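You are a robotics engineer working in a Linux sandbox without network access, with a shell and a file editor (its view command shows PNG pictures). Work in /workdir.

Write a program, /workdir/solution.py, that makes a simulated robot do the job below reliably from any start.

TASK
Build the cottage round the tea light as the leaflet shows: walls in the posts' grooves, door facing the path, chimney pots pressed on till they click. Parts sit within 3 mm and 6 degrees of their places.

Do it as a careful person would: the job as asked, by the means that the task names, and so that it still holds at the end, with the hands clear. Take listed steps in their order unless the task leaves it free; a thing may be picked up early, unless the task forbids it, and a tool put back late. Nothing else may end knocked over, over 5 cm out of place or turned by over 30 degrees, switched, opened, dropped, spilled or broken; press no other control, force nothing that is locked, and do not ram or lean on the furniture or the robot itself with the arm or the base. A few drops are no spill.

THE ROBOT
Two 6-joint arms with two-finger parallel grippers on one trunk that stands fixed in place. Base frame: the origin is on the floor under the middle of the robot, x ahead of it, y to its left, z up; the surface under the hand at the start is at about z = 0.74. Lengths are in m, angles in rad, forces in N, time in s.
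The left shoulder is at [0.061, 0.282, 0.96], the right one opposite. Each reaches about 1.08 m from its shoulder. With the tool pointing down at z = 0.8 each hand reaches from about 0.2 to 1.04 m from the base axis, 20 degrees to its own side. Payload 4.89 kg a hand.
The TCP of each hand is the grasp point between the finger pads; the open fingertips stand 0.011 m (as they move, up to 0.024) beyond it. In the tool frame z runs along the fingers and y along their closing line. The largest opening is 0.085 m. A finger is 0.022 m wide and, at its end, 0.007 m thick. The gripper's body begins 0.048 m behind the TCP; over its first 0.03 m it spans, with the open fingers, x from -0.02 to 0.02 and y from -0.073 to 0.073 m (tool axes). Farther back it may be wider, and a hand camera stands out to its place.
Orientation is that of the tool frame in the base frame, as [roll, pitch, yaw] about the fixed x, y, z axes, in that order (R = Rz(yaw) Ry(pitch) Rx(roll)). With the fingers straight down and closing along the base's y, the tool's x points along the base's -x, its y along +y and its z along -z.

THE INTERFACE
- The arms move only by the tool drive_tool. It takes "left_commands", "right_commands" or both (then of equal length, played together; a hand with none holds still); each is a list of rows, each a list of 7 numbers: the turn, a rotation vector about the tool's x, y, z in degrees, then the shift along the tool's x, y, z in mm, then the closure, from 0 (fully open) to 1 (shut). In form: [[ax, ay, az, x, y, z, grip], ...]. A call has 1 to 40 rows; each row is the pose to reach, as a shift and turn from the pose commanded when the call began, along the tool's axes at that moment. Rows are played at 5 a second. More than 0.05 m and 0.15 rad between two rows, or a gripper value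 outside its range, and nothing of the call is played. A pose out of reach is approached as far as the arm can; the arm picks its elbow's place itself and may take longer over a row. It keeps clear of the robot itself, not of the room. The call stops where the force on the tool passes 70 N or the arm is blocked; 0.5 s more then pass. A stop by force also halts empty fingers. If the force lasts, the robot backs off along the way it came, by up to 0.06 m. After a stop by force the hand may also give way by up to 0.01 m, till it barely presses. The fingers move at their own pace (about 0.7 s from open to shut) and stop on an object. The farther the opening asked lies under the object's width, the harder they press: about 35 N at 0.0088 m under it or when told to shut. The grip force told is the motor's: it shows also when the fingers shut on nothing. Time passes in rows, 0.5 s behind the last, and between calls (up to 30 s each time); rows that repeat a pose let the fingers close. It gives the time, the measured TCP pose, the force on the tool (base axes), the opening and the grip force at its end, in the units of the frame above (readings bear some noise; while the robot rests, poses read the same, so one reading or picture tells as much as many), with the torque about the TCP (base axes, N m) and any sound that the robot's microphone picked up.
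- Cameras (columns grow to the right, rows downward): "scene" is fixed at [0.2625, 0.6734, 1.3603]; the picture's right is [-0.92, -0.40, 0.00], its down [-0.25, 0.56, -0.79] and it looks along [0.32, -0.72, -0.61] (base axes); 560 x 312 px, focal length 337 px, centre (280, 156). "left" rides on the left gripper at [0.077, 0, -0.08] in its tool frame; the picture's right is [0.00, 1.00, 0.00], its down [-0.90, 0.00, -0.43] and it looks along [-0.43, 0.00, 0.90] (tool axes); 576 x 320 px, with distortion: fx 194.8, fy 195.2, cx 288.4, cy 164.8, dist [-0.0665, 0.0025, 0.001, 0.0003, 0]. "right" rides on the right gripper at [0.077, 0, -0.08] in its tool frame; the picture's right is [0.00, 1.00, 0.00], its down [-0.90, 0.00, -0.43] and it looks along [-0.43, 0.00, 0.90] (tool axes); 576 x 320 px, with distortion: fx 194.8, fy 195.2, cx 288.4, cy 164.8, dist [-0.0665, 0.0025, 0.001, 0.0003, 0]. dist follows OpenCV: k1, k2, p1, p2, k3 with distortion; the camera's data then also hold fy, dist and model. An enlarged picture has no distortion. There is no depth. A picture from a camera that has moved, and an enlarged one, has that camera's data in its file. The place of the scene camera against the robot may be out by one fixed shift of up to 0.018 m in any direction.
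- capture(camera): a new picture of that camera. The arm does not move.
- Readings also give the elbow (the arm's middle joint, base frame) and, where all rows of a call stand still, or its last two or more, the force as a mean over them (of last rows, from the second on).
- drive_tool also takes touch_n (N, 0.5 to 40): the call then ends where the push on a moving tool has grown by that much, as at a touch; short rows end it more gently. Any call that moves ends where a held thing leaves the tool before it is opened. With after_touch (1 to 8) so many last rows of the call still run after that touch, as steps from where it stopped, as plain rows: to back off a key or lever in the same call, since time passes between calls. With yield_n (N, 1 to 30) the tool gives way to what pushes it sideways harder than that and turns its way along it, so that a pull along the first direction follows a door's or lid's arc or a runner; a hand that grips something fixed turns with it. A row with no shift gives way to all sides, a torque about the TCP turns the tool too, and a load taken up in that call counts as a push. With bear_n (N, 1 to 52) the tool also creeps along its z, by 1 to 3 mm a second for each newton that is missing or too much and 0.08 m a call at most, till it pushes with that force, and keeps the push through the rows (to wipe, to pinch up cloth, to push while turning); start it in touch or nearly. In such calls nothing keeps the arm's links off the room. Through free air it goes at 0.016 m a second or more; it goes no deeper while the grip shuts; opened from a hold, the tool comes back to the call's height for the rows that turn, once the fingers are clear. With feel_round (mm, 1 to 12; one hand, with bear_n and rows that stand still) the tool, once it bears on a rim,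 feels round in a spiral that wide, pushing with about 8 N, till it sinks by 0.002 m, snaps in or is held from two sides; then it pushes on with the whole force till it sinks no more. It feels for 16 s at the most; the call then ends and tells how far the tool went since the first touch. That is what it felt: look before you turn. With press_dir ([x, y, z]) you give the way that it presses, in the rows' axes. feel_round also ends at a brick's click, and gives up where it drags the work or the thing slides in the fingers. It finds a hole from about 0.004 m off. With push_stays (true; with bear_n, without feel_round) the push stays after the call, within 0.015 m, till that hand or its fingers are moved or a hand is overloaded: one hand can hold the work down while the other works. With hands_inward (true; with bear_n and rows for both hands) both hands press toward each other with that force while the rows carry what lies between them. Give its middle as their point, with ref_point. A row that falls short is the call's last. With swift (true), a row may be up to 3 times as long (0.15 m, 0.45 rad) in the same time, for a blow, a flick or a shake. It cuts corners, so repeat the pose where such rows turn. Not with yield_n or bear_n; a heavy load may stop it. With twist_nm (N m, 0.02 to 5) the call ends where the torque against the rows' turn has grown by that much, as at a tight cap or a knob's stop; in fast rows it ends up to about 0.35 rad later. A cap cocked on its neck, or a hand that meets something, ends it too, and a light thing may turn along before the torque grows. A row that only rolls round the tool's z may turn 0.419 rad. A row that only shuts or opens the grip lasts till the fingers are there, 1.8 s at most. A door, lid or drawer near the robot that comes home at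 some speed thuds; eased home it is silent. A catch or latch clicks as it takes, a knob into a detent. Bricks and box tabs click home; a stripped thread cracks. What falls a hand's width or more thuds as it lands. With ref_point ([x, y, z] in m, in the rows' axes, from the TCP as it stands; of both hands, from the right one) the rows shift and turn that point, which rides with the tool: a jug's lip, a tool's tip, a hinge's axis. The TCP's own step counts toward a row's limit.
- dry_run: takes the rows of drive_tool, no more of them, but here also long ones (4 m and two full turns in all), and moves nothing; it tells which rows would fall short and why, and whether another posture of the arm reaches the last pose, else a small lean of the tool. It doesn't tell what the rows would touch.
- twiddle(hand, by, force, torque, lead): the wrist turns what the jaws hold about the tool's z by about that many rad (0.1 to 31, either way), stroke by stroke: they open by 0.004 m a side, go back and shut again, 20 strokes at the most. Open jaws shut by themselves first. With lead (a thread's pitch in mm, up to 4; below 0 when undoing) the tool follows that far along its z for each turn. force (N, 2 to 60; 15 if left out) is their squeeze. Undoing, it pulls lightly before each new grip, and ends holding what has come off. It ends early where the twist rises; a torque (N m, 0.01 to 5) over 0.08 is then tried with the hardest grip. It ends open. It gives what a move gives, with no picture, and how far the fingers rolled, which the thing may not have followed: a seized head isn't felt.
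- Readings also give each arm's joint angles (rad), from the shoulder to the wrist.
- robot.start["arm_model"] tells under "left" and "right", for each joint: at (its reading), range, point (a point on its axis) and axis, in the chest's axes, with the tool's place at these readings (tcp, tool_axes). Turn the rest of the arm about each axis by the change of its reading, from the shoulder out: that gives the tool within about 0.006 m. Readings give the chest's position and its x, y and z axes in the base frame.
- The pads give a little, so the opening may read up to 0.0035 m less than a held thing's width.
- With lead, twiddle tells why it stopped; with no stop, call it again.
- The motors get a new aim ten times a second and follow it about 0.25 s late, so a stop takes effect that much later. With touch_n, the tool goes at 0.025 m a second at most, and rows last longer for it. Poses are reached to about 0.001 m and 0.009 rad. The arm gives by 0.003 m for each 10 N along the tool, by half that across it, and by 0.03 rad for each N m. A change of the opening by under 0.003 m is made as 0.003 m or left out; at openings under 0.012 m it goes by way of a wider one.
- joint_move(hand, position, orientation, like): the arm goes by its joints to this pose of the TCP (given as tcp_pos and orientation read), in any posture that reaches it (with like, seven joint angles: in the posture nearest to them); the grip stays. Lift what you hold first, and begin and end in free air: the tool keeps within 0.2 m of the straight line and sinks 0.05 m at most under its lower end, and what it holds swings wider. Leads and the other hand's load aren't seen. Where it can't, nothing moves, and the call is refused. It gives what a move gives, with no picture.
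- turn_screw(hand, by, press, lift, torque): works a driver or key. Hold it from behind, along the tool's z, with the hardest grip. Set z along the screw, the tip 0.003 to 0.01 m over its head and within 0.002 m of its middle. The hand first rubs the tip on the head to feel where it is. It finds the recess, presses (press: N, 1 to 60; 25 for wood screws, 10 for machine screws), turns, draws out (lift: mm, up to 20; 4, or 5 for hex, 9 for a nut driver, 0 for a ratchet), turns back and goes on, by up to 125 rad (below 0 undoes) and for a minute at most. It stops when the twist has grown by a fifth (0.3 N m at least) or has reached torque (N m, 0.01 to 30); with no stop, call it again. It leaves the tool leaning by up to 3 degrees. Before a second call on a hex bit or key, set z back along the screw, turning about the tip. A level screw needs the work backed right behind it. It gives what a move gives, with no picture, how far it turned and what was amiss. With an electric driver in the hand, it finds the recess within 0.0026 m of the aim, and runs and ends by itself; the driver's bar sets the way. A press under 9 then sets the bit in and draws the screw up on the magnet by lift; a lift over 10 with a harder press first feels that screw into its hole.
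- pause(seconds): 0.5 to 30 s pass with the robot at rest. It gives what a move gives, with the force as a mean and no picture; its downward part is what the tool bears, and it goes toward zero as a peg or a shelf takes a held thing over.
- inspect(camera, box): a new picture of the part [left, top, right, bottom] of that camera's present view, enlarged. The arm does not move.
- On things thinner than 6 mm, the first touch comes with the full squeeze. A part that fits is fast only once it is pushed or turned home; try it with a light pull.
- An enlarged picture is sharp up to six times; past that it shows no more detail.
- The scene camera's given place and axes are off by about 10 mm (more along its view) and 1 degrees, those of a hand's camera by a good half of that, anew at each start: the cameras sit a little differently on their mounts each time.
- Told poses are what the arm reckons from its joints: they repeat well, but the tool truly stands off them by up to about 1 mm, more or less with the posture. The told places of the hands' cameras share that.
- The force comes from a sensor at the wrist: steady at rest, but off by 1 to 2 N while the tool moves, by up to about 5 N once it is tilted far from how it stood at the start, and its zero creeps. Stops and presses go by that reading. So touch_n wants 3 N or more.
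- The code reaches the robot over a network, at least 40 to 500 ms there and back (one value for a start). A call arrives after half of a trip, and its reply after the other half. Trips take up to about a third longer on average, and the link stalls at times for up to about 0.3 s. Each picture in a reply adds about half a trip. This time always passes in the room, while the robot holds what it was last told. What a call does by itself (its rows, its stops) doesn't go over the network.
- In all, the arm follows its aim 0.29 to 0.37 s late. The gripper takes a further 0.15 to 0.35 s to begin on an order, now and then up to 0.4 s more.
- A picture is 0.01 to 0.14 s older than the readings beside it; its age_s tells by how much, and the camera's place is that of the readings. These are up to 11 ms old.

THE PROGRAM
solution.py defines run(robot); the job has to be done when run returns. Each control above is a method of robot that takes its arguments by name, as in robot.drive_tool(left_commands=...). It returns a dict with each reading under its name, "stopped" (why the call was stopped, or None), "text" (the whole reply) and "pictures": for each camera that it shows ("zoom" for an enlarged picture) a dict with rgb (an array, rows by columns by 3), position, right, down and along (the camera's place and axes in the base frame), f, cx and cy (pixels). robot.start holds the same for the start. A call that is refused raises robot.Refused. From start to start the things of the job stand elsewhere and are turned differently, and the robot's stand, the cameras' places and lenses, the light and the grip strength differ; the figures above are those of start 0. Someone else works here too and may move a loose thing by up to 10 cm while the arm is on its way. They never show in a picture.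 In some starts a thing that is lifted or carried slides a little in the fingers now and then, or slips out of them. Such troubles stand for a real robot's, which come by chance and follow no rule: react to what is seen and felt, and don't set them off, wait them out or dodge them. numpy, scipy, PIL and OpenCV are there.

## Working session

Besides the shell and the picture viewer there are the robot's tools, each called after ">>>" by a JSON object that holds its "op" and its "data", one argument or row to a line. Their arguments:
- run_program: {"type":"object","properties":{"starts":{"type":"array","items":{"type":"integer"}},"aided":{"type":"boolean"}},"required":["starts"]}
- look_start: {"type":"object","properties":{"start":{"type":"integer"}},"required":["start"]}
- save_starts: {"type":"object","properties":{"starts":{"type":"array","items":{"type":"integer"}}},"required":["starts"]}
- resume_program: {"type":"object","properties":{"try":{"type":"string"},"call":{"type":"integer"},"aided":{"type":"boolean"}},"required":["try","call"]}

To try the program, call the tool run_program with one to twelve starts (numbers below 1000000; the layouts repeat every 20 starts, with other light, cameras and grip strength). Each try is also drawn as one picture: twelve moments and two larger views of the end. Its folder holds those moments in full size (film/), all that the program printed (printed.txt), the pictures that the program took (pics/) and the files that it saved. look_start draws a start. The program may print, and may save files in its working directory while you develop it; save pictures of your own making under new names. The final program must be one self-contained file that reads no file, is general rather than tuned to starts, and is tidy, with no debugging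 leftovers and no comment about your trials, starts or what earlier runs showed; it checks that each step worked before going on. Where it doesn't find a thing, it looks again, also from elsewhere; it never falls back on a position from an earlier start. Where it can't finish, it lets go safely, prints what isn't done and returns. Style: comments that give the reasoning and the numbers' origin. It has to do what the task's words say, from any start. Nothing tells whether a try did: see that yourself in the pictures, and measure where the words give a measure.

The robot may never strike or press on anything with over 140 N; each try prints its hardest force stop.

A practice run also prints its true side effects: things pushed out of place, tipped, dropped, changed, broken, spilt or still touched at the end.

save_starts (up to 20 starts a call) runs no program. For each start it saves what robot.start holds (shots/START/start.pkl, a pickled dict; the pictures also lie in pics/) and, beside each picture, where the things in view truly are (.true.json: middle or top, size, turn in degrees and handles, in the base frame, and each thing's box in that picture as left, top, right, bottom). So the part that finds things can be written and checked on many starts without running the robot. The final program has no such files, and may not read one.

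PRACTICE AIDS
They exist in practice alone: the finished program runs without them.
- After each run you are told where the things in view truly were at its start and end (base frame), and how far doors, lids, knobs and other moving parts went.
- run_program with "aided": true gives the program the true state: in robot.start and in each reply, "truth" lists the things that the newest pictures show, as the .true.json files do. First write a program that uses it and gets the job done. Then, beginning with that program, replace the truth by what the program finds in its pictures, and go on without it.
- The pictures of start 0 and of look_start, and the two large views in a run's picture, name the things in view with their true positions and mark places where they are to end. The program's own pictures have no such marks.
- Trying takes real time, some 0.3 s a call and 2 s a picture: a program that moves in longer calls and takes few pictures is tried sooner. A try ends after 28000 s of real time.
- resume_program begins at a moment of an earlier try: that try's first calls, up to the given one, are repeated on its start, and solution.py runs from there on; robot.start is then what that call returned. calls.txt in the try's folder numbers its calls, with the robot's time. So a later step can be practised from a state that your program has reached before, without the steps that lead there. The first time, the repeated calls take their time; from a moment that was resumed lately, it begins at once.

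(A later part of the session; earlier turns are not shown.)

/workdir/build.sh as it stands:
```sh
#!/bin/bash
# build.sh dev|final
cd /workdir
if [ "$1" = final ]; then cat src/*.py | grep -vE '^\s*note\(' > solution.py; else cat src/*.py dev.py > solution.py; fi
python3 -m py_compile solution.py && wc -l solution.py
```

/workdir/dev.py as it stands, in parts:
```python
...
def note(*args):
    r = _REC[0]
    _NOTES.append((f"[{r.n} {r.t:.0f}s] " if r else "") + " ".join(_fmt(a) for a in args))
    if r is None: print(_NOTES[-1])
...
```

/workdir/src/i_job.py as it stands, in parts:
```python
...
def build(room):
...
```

```bash
cd /workdir
grep -v anchor runs/010_start0/notes.txt | sed 's/the push on the tool has grown.*/TOUCH/' | cut -c1-190 | awk 'NR<48 || NR>100'
```

```text
[14 26s] wall <[-110.3, 157.7, -14.8] yaw 90.0 tilt 0.0> [np.float64(0.48), np.float64(0.9)] 0.0m
[14 26s] wall <[-35.6, 157.8, -14.8] yaw 90.0 tilt 0.2> [np.float64(0.89), np.float64(0.54)] 0.14
[16 28s] wall <[44.9, 157.9, -14.9] yaw 90.0 tilt 0.0> [np.float64(0.87), np.float64(0.56)] 0.0m
[16 28s] wall <[109.6, 157.8, -14.7] yaw 90.0 tilt 0.0> [np.float64(0.52), np.float64(0.85)] 0.0m
[27 48s] post <[-90.3, -139.6, -4.0] yaw -90.1 tilt 0.0> [4, -14, 5, 24] 0.83
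[27 48s] post <[-31.9, -139.7, -4.0] yaw 0.4 tilt 0.0> [52, 9, -36, 6] 0.89
[29 50s] post <[25.7, -139.9, -3.9] yaw -179.8 tilt 0.0> [-13, 7, 23, 5] 0.78
[29 50s] post <[84.1, -140.0, -4.0] yaw -89.7 tilt 0.0> [30, -14, 26, 70] 0.90
[35 57s] study chimney pot <[-89.2, -219.1, -13.7] yaw -0.2 tilt 0.5> 0.72 [57, -6]
[39 62s] study fir tree <[-153.6, -356.4, -6.0] yaw 0.0 tilt 0.3> 0.94 [34, -23]
[45 70s] study tea light <[109.3, -194.3, -16.0] yaw 0.0 tilt 0.2> 0.90 [102, -101]
[52 81s] study chimney pot <[-33.9, 343.4, -150.0] yaw 179.4 tilt 138.1> 0.16 [-29, -29]
[54 86s] study chimney pot <[-137.5, 347.6, 3.9] yaw -10.4 tilt 42.6> 0.21 [-184, -195]
[58 94s] study chimney pot <[-80.2, 275.3, 23.1] yaw 59.5 tilt 151.9> 0.26 [-97, -112]
[68 106s] study roof <[-109.0, 298.4, -8.6] yaw 140.5 tilt 0.3> 0.83 [91, -11]
[77 124s] study chimney pot <[37.7, -106.8, -13.4] yaw 0.0 tilt 0.7> 0.74 [67, -36]
[77 124s] grasp tea light right 0.14 59.0m [0.0, 0.0, -29.99] [0.0, 0.0, 0.0]
[80 131s] last look tea light [0.13, -0.54, 0.42, -0.87, -5.38, -0.0]m 0.84
[83 136s] gripped 36.4m 37.0m [-0.49, 0.03, 0.0]m [-0.2, -0.3, 0.3]
[87 141s] in hand [-0.41, 0.16, -0.68]m [0.42, -0.1, 0.0] 0.81 [0.06, 0.02, 0.08]m
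[92 147s] lined up [-0.54, -0.12, 8.92]m [-0.57, 0.1, -0.07]
[93 149s] sink 2.0m 2.1m [0.0, 0.1, -0.4] [-0.01, 0.0, -0.01] None
[93 149s] sink 4.0m 2.1m [0.0, 0.1, -0.4] [-0.01, 0.0, -0.01] False
[94 151s] sink -3.0m 0.2m [0.0, 0.2, 0.5] [-0.03, -0.02, -0.01] stopped in row 4 (right hand): the force on the tool changed by as much as was asked; the commanded pose now lies on the row's
[98 153s] sits tea light [-0.17, 0.23, -0.44]m [0.09, -0.28, 0.0] 0.88
[98 153s] grasp post right 0.68 40.0m [0.0, 0.0, 90.28] [0.0, 0.0, -0.0]m
[101 160s] last look post [-0.51, 0.67, -0.46, -1.06, -2.92, 3.03]m 0.75
[104 165s] gripped 18.0m 18.0m [-0.01, 0.49, 0.18]m [-2.8, -0.09, 0.1]
[108 171s] in hand [-1.46, 0.61, -1.13]m [-0.48, -0.16, -0.12] 0.84 [0.13, 0.03, 0.13]m
[112 176s] lined up [-0.11, -0.3, 2.92]m [-0.2, -0.01, 0.23]
[113 178s] sink 6.0m 5.8m [0.1, 0.1, -0.5] [0.02, 0.01, 0.02] None
[114 179s] sink 4.0m 3.8m [-0.1, 0.4, -0.2] [-0.03, 0.0, 0.01] None
[115 181s] sink -3.0m -0.9m [-1.5, -0.1, 3.7] [-0.09, -0.08, 0.0] None
[119 184s] sits post [-0.03, -0.12, -0.97]m [-0.11, 0.08, 0.33] 0.87
[119 184s] grasp post right 0.66 40.0m [0.0, 0.0, 90.21] [0.0, 0.0, -0.0]m
[122 190s] last look post [0.11, 0.55, -0.38, -0.8, -4.82, -9.03]m 0.84
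[125 195s] gripped 18.0m 18.0m [0.34, 1.01, 0.34]m [-1.9, 0.1, 0.1]
[129 201s] in hand [-0.77, 1.13, -1.28]m [-0.28, -0.22, -0.24] 0.79 [0.13, 0.03, 0.13]m
[132 205s] lined up [0.07, 0.15, 2.37]m [-0.17, -0.26, -0.06]
[133 207s] sink 6.0m 7.1m [0.2, 0.1, 0.9] [0.01, -0.07, 0.01] None
[134 208s] sink 4.0m 6.3m [0.8, -0.2, 1.0] [0.02, -0.05, -0.01] None
[135 210s] sink -3.0m -1.0m [0.1, 0.2, 0.2] [-0.01, -0.01, 0.01] stopped in row 9 (right hand): the force on the tool changed by as much as was asked; the commanded pose now lies on the row'
[139 213s] sits post [0.41, -0.29, -1.08]m [-0.2, -0.02, -0.0] 0.81
[139 213s] grasp post right 0.67 40.0m [0.0, 0.0, 90.42] [0.0, 0.0, 0.0]
[142 219s] last look post [-0.67, 0.22, -0.45, -2.51, -4.0, -8.76]m 0.90
[145 224s] gripped 18.0m 18.0m [-0.34, -0.18, -0.06]m [-0.9, -0.2, 0.1]
[149 230s] in hand [-2.41, 0.09, 0.08]m [-0.5, -0.12, -0.26] 0.76 [0.15, 0.03, 0.16]m
[250 378s] post <[64.1, 46.4, 0.0] yaw 180.0 tilt 0.0> 0.73
[250 378s] post <[64.6, -45.9, 0.0] yaw 90.4 tilt 0.0> 0.61
[250 378s] post <[-11.7, 46.8, 0.0] yaw -89.9 tilt 0.0> 0.81
[250 378s] post <[-11.8, -45.8, 0.0] yaw -0.6 tilt 0.0> 0.81
[250 378s] grasp door wall left 0.46 26.0m [-0.14, 0.14, -90.0] [-0.0, -0.0, -90.08]
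[253 384s] last look door wall [0.27, 0.2, -0.03, 0.56, -3.91, -0.24]m 0.94
[256 390s] gripped 4.1m 4.0m [-0.12, -0.06, 0.68]m [-1.1, -0.3, 0.4]
[260 394s] in hand [-0.96, 0.39, 0.29]m [0.54, -0.13, 0.13] 0.76 [0.14, 0.03, 0.16]m
[265 401s] lined up [-0.0, 0.0, 0.08] [0.24, 0.1, -0.03]
[266 403s] sink 72.0m 72.1m [-0.2, -0.4, 0.6] [0.06, -0.03, 0.01] None
[267 406s] sink 4.0m 3.6m [0.4, -0.3, 0.2] [0.05, 0.05, 0.01] None
[268 408s] sink -3.0m 0.1m [0.0, 0.0, 0.7] [-0.02, -0.02, 0.02] stopped in row 7 (left hand): the force on the tool changed by as much as was asked; the commanded pose now lies on the row's 
[272 411s] sits door wall [0.84, 0.34, 0.64]m [0.19, -0.26, -0.23] 0.87
[272 411s] grasp roof left 0.19 36.0m [0.0, 0.0, -39.62] [0.0, 0.0, -0.0]m
[275 416s] last look roof [0.24, 0.14, -0.15, -1.52, -3.15, -2.29]m 0.85
[278 421s] gripped 13.9m 14.0m [0.49, 1.32, 0.49]m [0.0, 0.0, -0.1]
[282 426s] in hand [-0.27, 1.74, 0.04]m [0.52, -0.05, 0.56] 0.67 [0.07, 0.05, 0.16]m
[284 429s] lined up [-0.12, -0.13, 2.96]m [0.06, -0.48, -0.01]
[285 431s] sink 3.0m 3.0m [0.0, -0.2, -1.0] [0.04, 0.0, 0.02] None
[285 431s] sink 4.0m 3.0m [0.0, -0.2, -1.0] [0.04, 0.0, 0.02] False
[286 434s] sink -3.0m -0.0m [-0.1, 0.2, 0.0] [-0.03, -0.02, 0.01] stopped in row 6 (left hand): the force on the tool changed by as much as was asked; the commanded pose now lies on the row'
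[290 436s] sits roof [1.28, -0.23, 1.28]m [0.07, -0.34, -0.02] 0.65
[290 436s] grasp chimney pot right 0.97 40.0m [0.0, 0.0, 14.84] [0.0, 0.0, 14.98]
[294 447s] last look chimney pot [-0.66, 0.09, -0.01, 3.58, -7.92, -0.0]m 0.69
[297 452s] gripped 18.4m 18.0m [-0.28, 0.11, -0.33]m [-0.5, -0.2, -0.9]
[301 457s] in hand [-0.27, 0.05, 0.43]m [-0.16, -0.16, 0.0] 0.69 [0.08, 0.02, 0.09]m
[305 462s] lined up [-0.23, -0.0, 14.12]m [-0.17, -0.32, -0.17]
[306 468s] sink -10.0m 0.7m [-0.7, -0.8, 19.3] [0.01, 0.02, -0.01] None
[306 468s]  -0.3, 1.2841]
right joints allow a turn about the tool's z of: [2.793, -3.142]
chest position: [-0.0003, -0.0, 0.96]
chest axes: [[1.0, 0.0, 0.0005], [0.0, 1.0, 0.0], [-0.0005, 0.0, 1.0]]
heard: snap
[310 471s] sits chimney pot [1.03, -0.82, 1.76]m [-1.14, -0.52, 0.0] 0.61
[310 471s] grasp chimney pot right 1.40 40.0m [0.0, 0.0, 90.0] [0.0, 0.0, 59.98]
[313 478s] last look chimney pot [-0.35, -0.4, -0.14, 6.68, 1.51, -0.0]m 0.66
[316 483s] gripped 18.0m 18.0m [-0.3, -0.17, -0.32]m [-0.5, 0.0, -0.7]
[320 488s] in hand [-1.92, -0.09, 0.31]m [0.6, -0.54, 0.0] 0.69 [0.09, 0.02, 0.1]m
[322 491s] lined up [-0.01, -0.13, 14.03]m [0.52, -0.44, -0.2]
[323 497s] sink -10.0m -0.4m [-0.9, 1.7, 18.4] [0.11, -0.04, -0.03] None
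[323 497s] : [0.2541, -0.3139, 1.323]
right joints allow a turn about the tool's z of: [3.491, -2.443]
chest position: [-0.0002, -0.0, 0.96]
chest axes: [[1.0, 0.0, 0.0003], [0.0, 1.0, 0.0], [-0.0003, 0.0, 1.0]]
[327 500s] sits chimney pot [-2.26, 1.34, 5.08]m [0.51, -0.56, 0.0] 0.64
[327 500s] PRINT the chimney pot does not sit in its place; looking for it again
[362 565s] PRINT Not finished: the chimney pot is nowhere to be seen.
```

View /workdir/runs/010_start0/film.png

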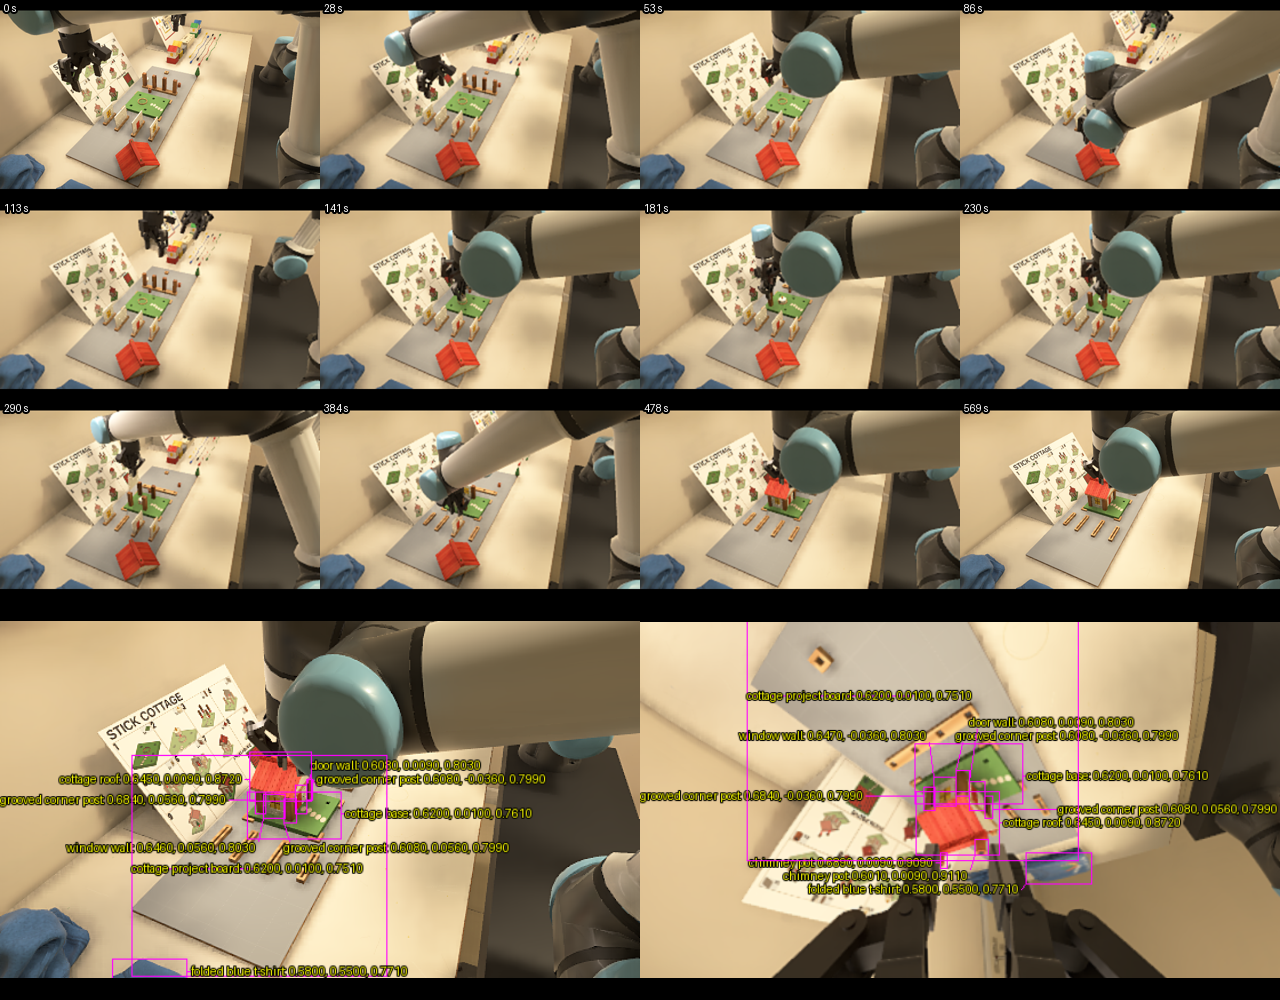

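```bash
cd /workdir && ls && wc -l src/*.py && cat build.sh && cat src/a_geometry.py src/b_kit.py
```

```text
__pycache__
build.sh
cal0.py
cal_s0_right.npy
dev.py
lib0.py
meas.py
mont.py
mount_s0_right.pkl
mv.py
off.py
pics
prog.py
runs
shots
solution.py
src
start0
t1.py
t2.py
t3.py
t4.py
tools.py
  216 src/a_geometry.py
  106 src/b_kit.py
  344 src/c_vision.py
  186 src/d_arm.py
  183 src/e_parts.py
  141 src/f_room.py
  163 src/g_search.py
  109 src/h_grasp.py
  218 src/i_job.py
 1666 total
#!/bin/bash
# build.sh dev|final
cd /workdir
if [ "$1" = final ]; then cat src/*.py | grep -vE '^\s*note\(' > solution.py; else cat src/*.py dev.py > solution.py; fi
python3 -m py_compile solution.py && wc -l solution.py
import functools
import itertools

import cv2
import numpy as np
from scipy import ndimage
from scipy.optimize import least_squares
from scipy.spatial import ConvexHull
from scipy.spatial.transform import Rotation

MM = 0.001
UP = np.array([0.0, 0.0, 1.0])


class Trouble(Exception):
    """A step did not work out; the text says what was seen or felt."""


# ---------------------------------------------------------------- poses (4 x 4 matrices, metres)

def pose(rot=np.eye(3), at=(0, 0, 0)):
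    t = np.eye(4)
    t[:3, :3], t[:3, 3] = rot, at
    return t


def shift(x=0.0, y=0.0, z=0.0):
    return pose(at=(x, y, z))


def rot_of(vector):
    return cv2.Rodrigues(np.array(vector, float))[0]


def vector_of(rot):
    return Rotation.from_matrix(rot[:3, :3]).as_rotvec()


def turn(axis, degrees):
    return pose(rot_of(np.eye(3)["xyz".index(axis)] * np.radians(degrees)))


def inverse(t):
    return pose(t[:3, :3].T, -t[:3, :3].T @ t[:3, 3])


def carry(t, points):
    return np.asarray(points) @ t[:3, :3].T + t[:3, 3]


def nudged(t, x, pivot):
    """t shifted by x[:3] and turned by the rotation vector x[3:] about the point pivot."""
    rot = rot_of(x[3:6])
    return pose(rot, pivot + x[:3] - rot @ pivot) @ t


def unit(v):
    return v / np.maximum(np.linalg.norm(v, axis=-1, keepdims=True), 1e-12)


def angle_between(a, b):
    return np.degrees(np.arccos(np.clip(unit(a) @ unit(b), -1, 1)))


def rot_onto(a, b):
    """The shortest rotation that takes direction a to direction b."""
    axis = np.cross(a, b)
    if np.linalg.norm(axis) < 1e-9:
        axis = np.cross(a, [0.6, 0.8, 0.0])
    return rot_of(unit(axis) * np.radians(angle_between(a, b)))


def heading(t):
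    return np.degrees(np.arctan2(t[1, 0], t[0, 0]))


def wrapped(degrees):
    return (degrees + 180.0) % 360.0 - 180.0


# ---------------------------------------------------------------- shapes

class Solid:
    """A convex body, as corners, bounding planes and the directions of its edges."""

    def __init__(self, corners_mm):
        self.corners = np.array(corners_mm, float) * MM
        hull = ConvexHull(self.corners)
        planes = np.unique(hull.equations.round(7), axis=0)
        self.normals, self.offsets = planes[:, :3], planes[:, 3]
        creases = np.cross(hull.equations[:, None, :3], hull.equations[hull.neighbors, :3])
        creases = unit(creases[np.linalg.norm(creases, axis=2) > 1e-3])
        self.edges = np.unique((creases * np.sign(creases @ [3.1, 1.7, 1])[:, None]).round(3), axis=0)
        self.middle = (self.corners.min(0) + self.corners.max(0)) / 2
        self.radius = np.linalg.norm(self.corners - self.middle, axis=1).max()

    def distance(self, points):
        """Distance to the farthest plane: never more than the true one, negative inside."""
        return (points @ self.normals.T + self.offsets).max(1)

    def gap(self, other, t, enough):
        """The widest slab that fits between this body and the other one, which stands at t."""
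        corners, rot = carry(t, other.corners), t[:3, :3]
        found = ((corners @ self.normals.T).min(0) + self.offsets).max()
        if found < enough:
            crossed = np.cross(self.edges[:, None], other.edges @ rot.T).reshape(-1, 3)
            axes = np.vstack([other.normals @ rot.T, unit(crossed[crossed.any(1)])])
            mine, theirs = self.corners @ axes.T, corners @ axes.T
            found = max(found, (mine.min(0) - theirs.max(0)).max(), (theirs.min(0) - mine.max(0)).max())
        return found

    def hides(self, points, eye, margin):
        """Which sight lines from eye to the points pass through the body, grown by margin."""
        start = self.normals @ eye + self.offsets - margin
        slope = (points - eye) @ self.normals.T
        slope[np.abs(slope) < 1e-12] = 1e-12
        cut = -start / slope
        enter = np.where(slope < 0, cut, 0.0).max(1)
        leave = np.where(slope > 0, cut, 1.0).min(1)
        return np.maximum(enter, 0.0) < np.minimum(leave, 1.0)


def box(xs, ys, zs):
    return Solid(list(itertools.product(xs, ys, zs)))


def drum(*profile, at=(0, 0)):
    """A convex turned body from (radius, height) pairs in mm."""
    a = np.arange(20) * np.pi / 10
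    return Solid([(at[0] + r * c, at[1] + r * s, z)
                  for r, z in profile for c, s in zip(np.cos(a), np.sin(a))])


def loop(outline, z):
    """The edges of a level polygon."""
    return [((*a, z), (*b, z)) for a, b in zip(outline, outline[1:] + outline[:1])]


def oblong(half_x, half_y, x=0.0, y=0.0):
    return [(x + i * half_x, y + j * half_y) for i, j in ((-1, -1), (1, -1), (1, 1), (-1, 1))]


def prism(outline, low, high):
    return loop(outline, low) + loop(outline, high) + [((*p, low), (*p, high)) for p in outline]


class Shape:
    """A rigid thing: convex solids for collisions and hiding, and the edges that a camera sees.

    Edges are straight lines, circles (x, y, radius, z) and the outlines of cone pieces
    (x, y, radius, z, radius, z), all in mm in the thing's own frame.
    """

    def __init__(self, solids, lines=(), circles=(), cones=()):
        self.solids = solids
        self.lines = np.array(lines, float).reshape(-1, 2, 3) * MM
        self.circles = np.array(circles, float).reshape(-1, 4) * MM
        self.cones = np.array(cones, float).reshape(-1, 6) * MM
        self.corners = np.vstack([s.corners for s in solids])
        self.middle = (self.corners.min(0) + self.corners.max(0)) / 2
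        self.radius = np.linalg.norm(self.corners - self.middle, axis=1).max()
        self.middles = np.array([s.middle for s in solids])
        self.radii = np.array([s.radius for s in solids])

    def clearance(self, t, things, enough):
        """The least gap, up to enough, between this shape at t and the (shape, pose) things."""
        for other, at in things:
            here = inverse(at) @ t
            if np.linalg.norm(carry(here, self.middle) - other.middle) > self.radius + other.radius + enough:
                continue
            middles = carry(here, self.middles)
            for solid in other.solids:
                for i in np.flatnonzero(solid.distance(middles) - self.radii < enough):
                    enough = min(enough, solid.gap(self.solids[i], here, enough))
        return enough

    def hides(self, points, eye, margin):
        hidden = np.zeros(len(points), bool)
        rays = unit(points - eye)
        for solid in self.solids:
            near = np.linalg.norm(np.cross(rays, solid.middle - eye), axis=1) < solid.radius + margin
            if near.any():
                hidden[near] |= solid.hides(points[near], eye, margin)
        return hidden

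    def edge_points(self, eye, spacing):
        """Points along the edges that show from eye, and the edges' directions there."""
        lines = list(self.lines)
        for x, y, r0, z0, r1, z1 in self.cones:
            # The outline runs where the cone's normal is square to the sight line.
            reach = np.hypot(eye[0] - x, eye[1] - y)
            cosine = (r0 + (r1 - r0) * (eye[2] - z0) / (z1 - z0)) / max(reach, 1e-9)
            for side in (-1, 1) if abs(cosine) < 1 else ():
                a = np.arctan2(eye[1] - y, eye[0] - x) + side * np.arccos(cosine)
                lines.append(np.array([(x + r * np.cos(a), y + r * np.sin(a), z)
                                       for r, z in ((r0, z0), (r1, z1))]))
        points, along = [], []
        for a, b in lines:
            n = max(1, round(np.linalg.norm(b - a) / spacing))
            points.append(a + np.outer((np.arange(n) + 0.5) / n, b - a))
            along.append(np.tile(unit(b - a), (n, 1)))
        for x, y, r, z in self.circles:
            a = np.linspace(0, 2 * np.pi, max(8, round(2 * np.pi * r / spacing)), endpoint=False)
            points.append(np.c_[x + r * np.cos(a), y + r * np.sin(a), np.full(len(a), z)])
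            along.append(np.c_[-np.sin(a), np.cos(a), np.zeros(len(a))])
        points, along = np.vstack(points), np.vstack(along)
        shown = ~self.hides(points, eye, -0.12 * MM)
        return points[shown], along[shown]


def turned(profile, circles=()):
    """A turned part from its outline, (radius, height) pairs from the foot up."""
    pieces = [(a, b) for a, b in zip(profile, profile[1:]) if b[1] > a[1]]
    return Shape([drum(a, b) for a, b in pieces],
                 circles=[(0, 0, r, z) for r, z in circles],
                 cones=[(0, 0, *a, *b) for a, b in pieces])


# ---------------------------------------------------------------- the kit and the hand
# All sizes are in mm and were measured on the parts with the hand cameras. Every part has its
# origin in the middle of the face that it rests on in the cottage, with z up.

# The base: origin in the middle of its top, the path runs out towards -x.
BASE_HIGH = 15
BOARD_HIGH = 11
HOUSE_X = 26
SOCKETS = [(HOUSE_X + 38 * i, 46 * j) for i in (1, -1) for j in (1, -1)]
TREE_SOCKET = (-68, -46)
# The sockets' dark mouths lie 1.2 mm down, under a chamfer.
BASE = Shape([box((-91.7, 91.7), (-71.7, 71.7), (-BASE_HIGH, -1.5))],
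             lines=loop(oblong(91.7, 71.7), 0) + loop(oblong(4.35, 4.35, *TREE_SOCKET), -1.2)
             + [e for x, y in SOCKETS for e in loop(oblong(5.25, 5.25, x, y), -1.2)])

# A post has grooves in its +x and +y faces and a square peg under its shoulder.
GROOVE = 2.65
POST_HIGH = 76
POST_OUTLINE = [(-9, -9), (9, -9), (9, -GROOVE), (4, -GROOVE), (4, GROOVE), (9, GROOVE), (9, 9),
                (GROOVE, 9), (GROOVE, 4), (-GROOVE, 4), (-GROOVE, 9), (-9, 9)]
POST = Shape([box(xs, ys, (0, POST_HIGH)) for xs, ys in
              (((-9, 4), (-9, 4)), ((-9, 9), (-9, -GROOVE)), ((-9, -GROOVE), (-9, 9)),
               ((GROOVE, 9), (GROOVE, 9)))] + [box((-5, 5), (-5, 5), (-10, 0))],
             lines=prism(POST_OUTLINE, 0, POST_HIGH))

# Walls run along their x.
WALL_HIGH = 74
LONG_WALL, SHORT_WALL = (Shape([box((-h, h), (-2, 2), (0, WALL_HIGH))],
                               lines=prism(oblong(h, 2), 0, WALL_HIGH)) for h in (41, 33))

# The roof: ridge along x. Its frame hangs 7 mm down round the posts; origin on the ceiling.
RIDGE_FOOT, RIDGE_TOP = 40, 55
STUD_X = 43
ROOF = Shape([box((-53.5, 53.5), (-61.5, 61.5), (-7, 3)),
              Solid([(x, s * y, z) for x in (-56.5, 56.5) for s in (-1, 1)
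                     for y, z in ((64.5, 2.5), (63.5, 1), (7, RIDGE_FOOT))]),
              box((-57, 57), (-7, 7), (RIDGE_FOOT - 1, RIDGE_TOP))]
             + [drum((3, RIDGE_TOP), (3, 62), (1.3, 66), at=(x, 0)) for x in (-STUD_X, STUD_X)],
             lines=prism(oblong(57, 7), RIDGE_FOOT, RIDGE_TOP) + loop(oblong(53.5, 61.5), -7)
             + [((x, s * 7, RIDGE_FOOT), (x, s * 61, 4.8)) for x in (-56.5, 56.5) for s in (-1, 1)],
             circles=[(x, 0, 3, RIDGE_TOP) for x in (-STUD_X, STUD_X)],
             cones=[(x, 0, 3, RIDGE_TOP, 3, 62) for x in (-STUD_X, STUD_X)])

POT_HIGH = 22
POT = turned([(8.5, 0), (8.5, 18), (9, 18), (9, POT_HIGH)],
             circles=[(8.5, 0), (3.2, 0), (9, 18), (9, POT_HIGH), (6, POT_HIGH)])
LIGHT = turned([(18.5, 0), (18.5, 18), (2.5, 18), (4.7, 25), (3.4, 31), (0.7, 37)],
               circles=[(18.5, 0), (18.5, 18)])
TREE = turned([(4, -10), (4, 0), (7.5, 0), (7.5, 8), (14, 8), (14, 20), (10, 30), (11.5, 30),
               (6, 44), (7.7, 44), (0.7, 60)], circles=[(7.5, 0), (14, 8)])


# The board holds the base, a rack of posts, slots for the walls and an empty stand. The leaflet
# leans behind it and is loose, so nothing may brush it.
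BOARD_Z, TABLE_Z = -BASE_HIGH, -BASE_HIGH - BOARD_HIGH
RACK = [(x, -140, -3) for x in (-90, -32, 26, 84)]
SLOTS = [(x, 158, BOARD_Z) for x in (-110, -35, 45, 110)]
TABLE = Shape([box((-900, 900), (-1200, 1200), (-200, TABLE_Z)),
               box((-155, 155), (-380, 380), (-200, BOARD_Z))])
HOLDERS = Shape([box((-91.7, 91.7), (-71.7, 71.7), (BOARD_Z, 0)),
                 drum((23, 0), (23, 6), at=(HOUSE_X, 0)),
                 box((-105, 99), (-154, -126), (BOARD_Z, -3)),
                 box((20, 40), (-335, -315), (BOARD_Z, -3))]
                + [box((i * 68, i * 99), (j * 48, j * 79), (BOARD_Z, -3))
                   for i in (-1, 1) for j in (-1, 1)]
                + [box((x - 8, x + 8), (y - 47, y + 47), (BOARD_Z, -3)) for x, y, _ in SLOTS])
LEAFLET = Shape([Solid([(x, y, z) for y in (-210, 210)
                        for x, z in ((160, TABLE_Z), (345, 240), (350, 240), (350, TABLE_Z))])])
# Past the board's ends lie other people's things: tall ones at the back, low ones at the front.
NEIGHBOURS = Shape([box((20, 400), (-1200, -452), (TABLE_Z, 95)),
                    box((150, 400), (-1200, -500), (TABLE_Z, 250)),
                    box((-170, 20), (-1200, -505), (TABLE_Z, -10)),
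                    box((-140, 80), (425, 700), (TABLE_Z, 20)),
                    box((80, 400), (400, 700), (TABLE_Z, 50))])


def finger_tip(gap):
    """How far the fingertips stand beyond the TCP: they swing on links 57 mm long."""
    return np.sqrt(0.057 ** 2 - (gap / 2 - 0.006) ** 2) - 0.0327


def hand_shape(gap, in_view=False):
    """The hand in the tool frame with the fingers so far apart; or just what its camera sees."""
    return _hand_shape(round(gap / MM) / 2, in_view)


@functools.cache
def _hand_shape(half, in_view):
    tip = finger_tip(2 * half * MM) / MM
    solids = [box((-21, 21), (-41, 41), (-100, -46))]
    for s in (-1, 1):
        pad = [(x * w, s * y, z) for x in (-1, 1) for y in (half, half + 7)
               for w, z in ((6.5, tip), (9.8, tip - 1.5), (11, tip - 5), (11, tip - 38))]
        links = [(x, s * y, z) for x in (-19, 19) for y, z in
                 ((half + 2, tip - 42), (half + 14, tip - 37), (half + 34, tip - 44),
                  (half + 37, tip - 54), (64 + half / 4, -95), (10, -95))]
        back = box((-8, 8), (s * (half + 7), s * (half + 14)), (tip - 42, tip - 6))
        solids += [Solid(pad), Solid(links), back]
    if not in_view:
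        camera = [(x, y, z) for y in (-22, 22) for x, z in
                  ((62, -91), (82, -80), (98, -112), (80, -121), (38, -130), (38, -118))]
        solids += [drum((39, -240), (39, -94)), box((-58, -28), (-19, 19), (-129, -80)),
                   Solid(camera)]
    return Shape(solids)
```

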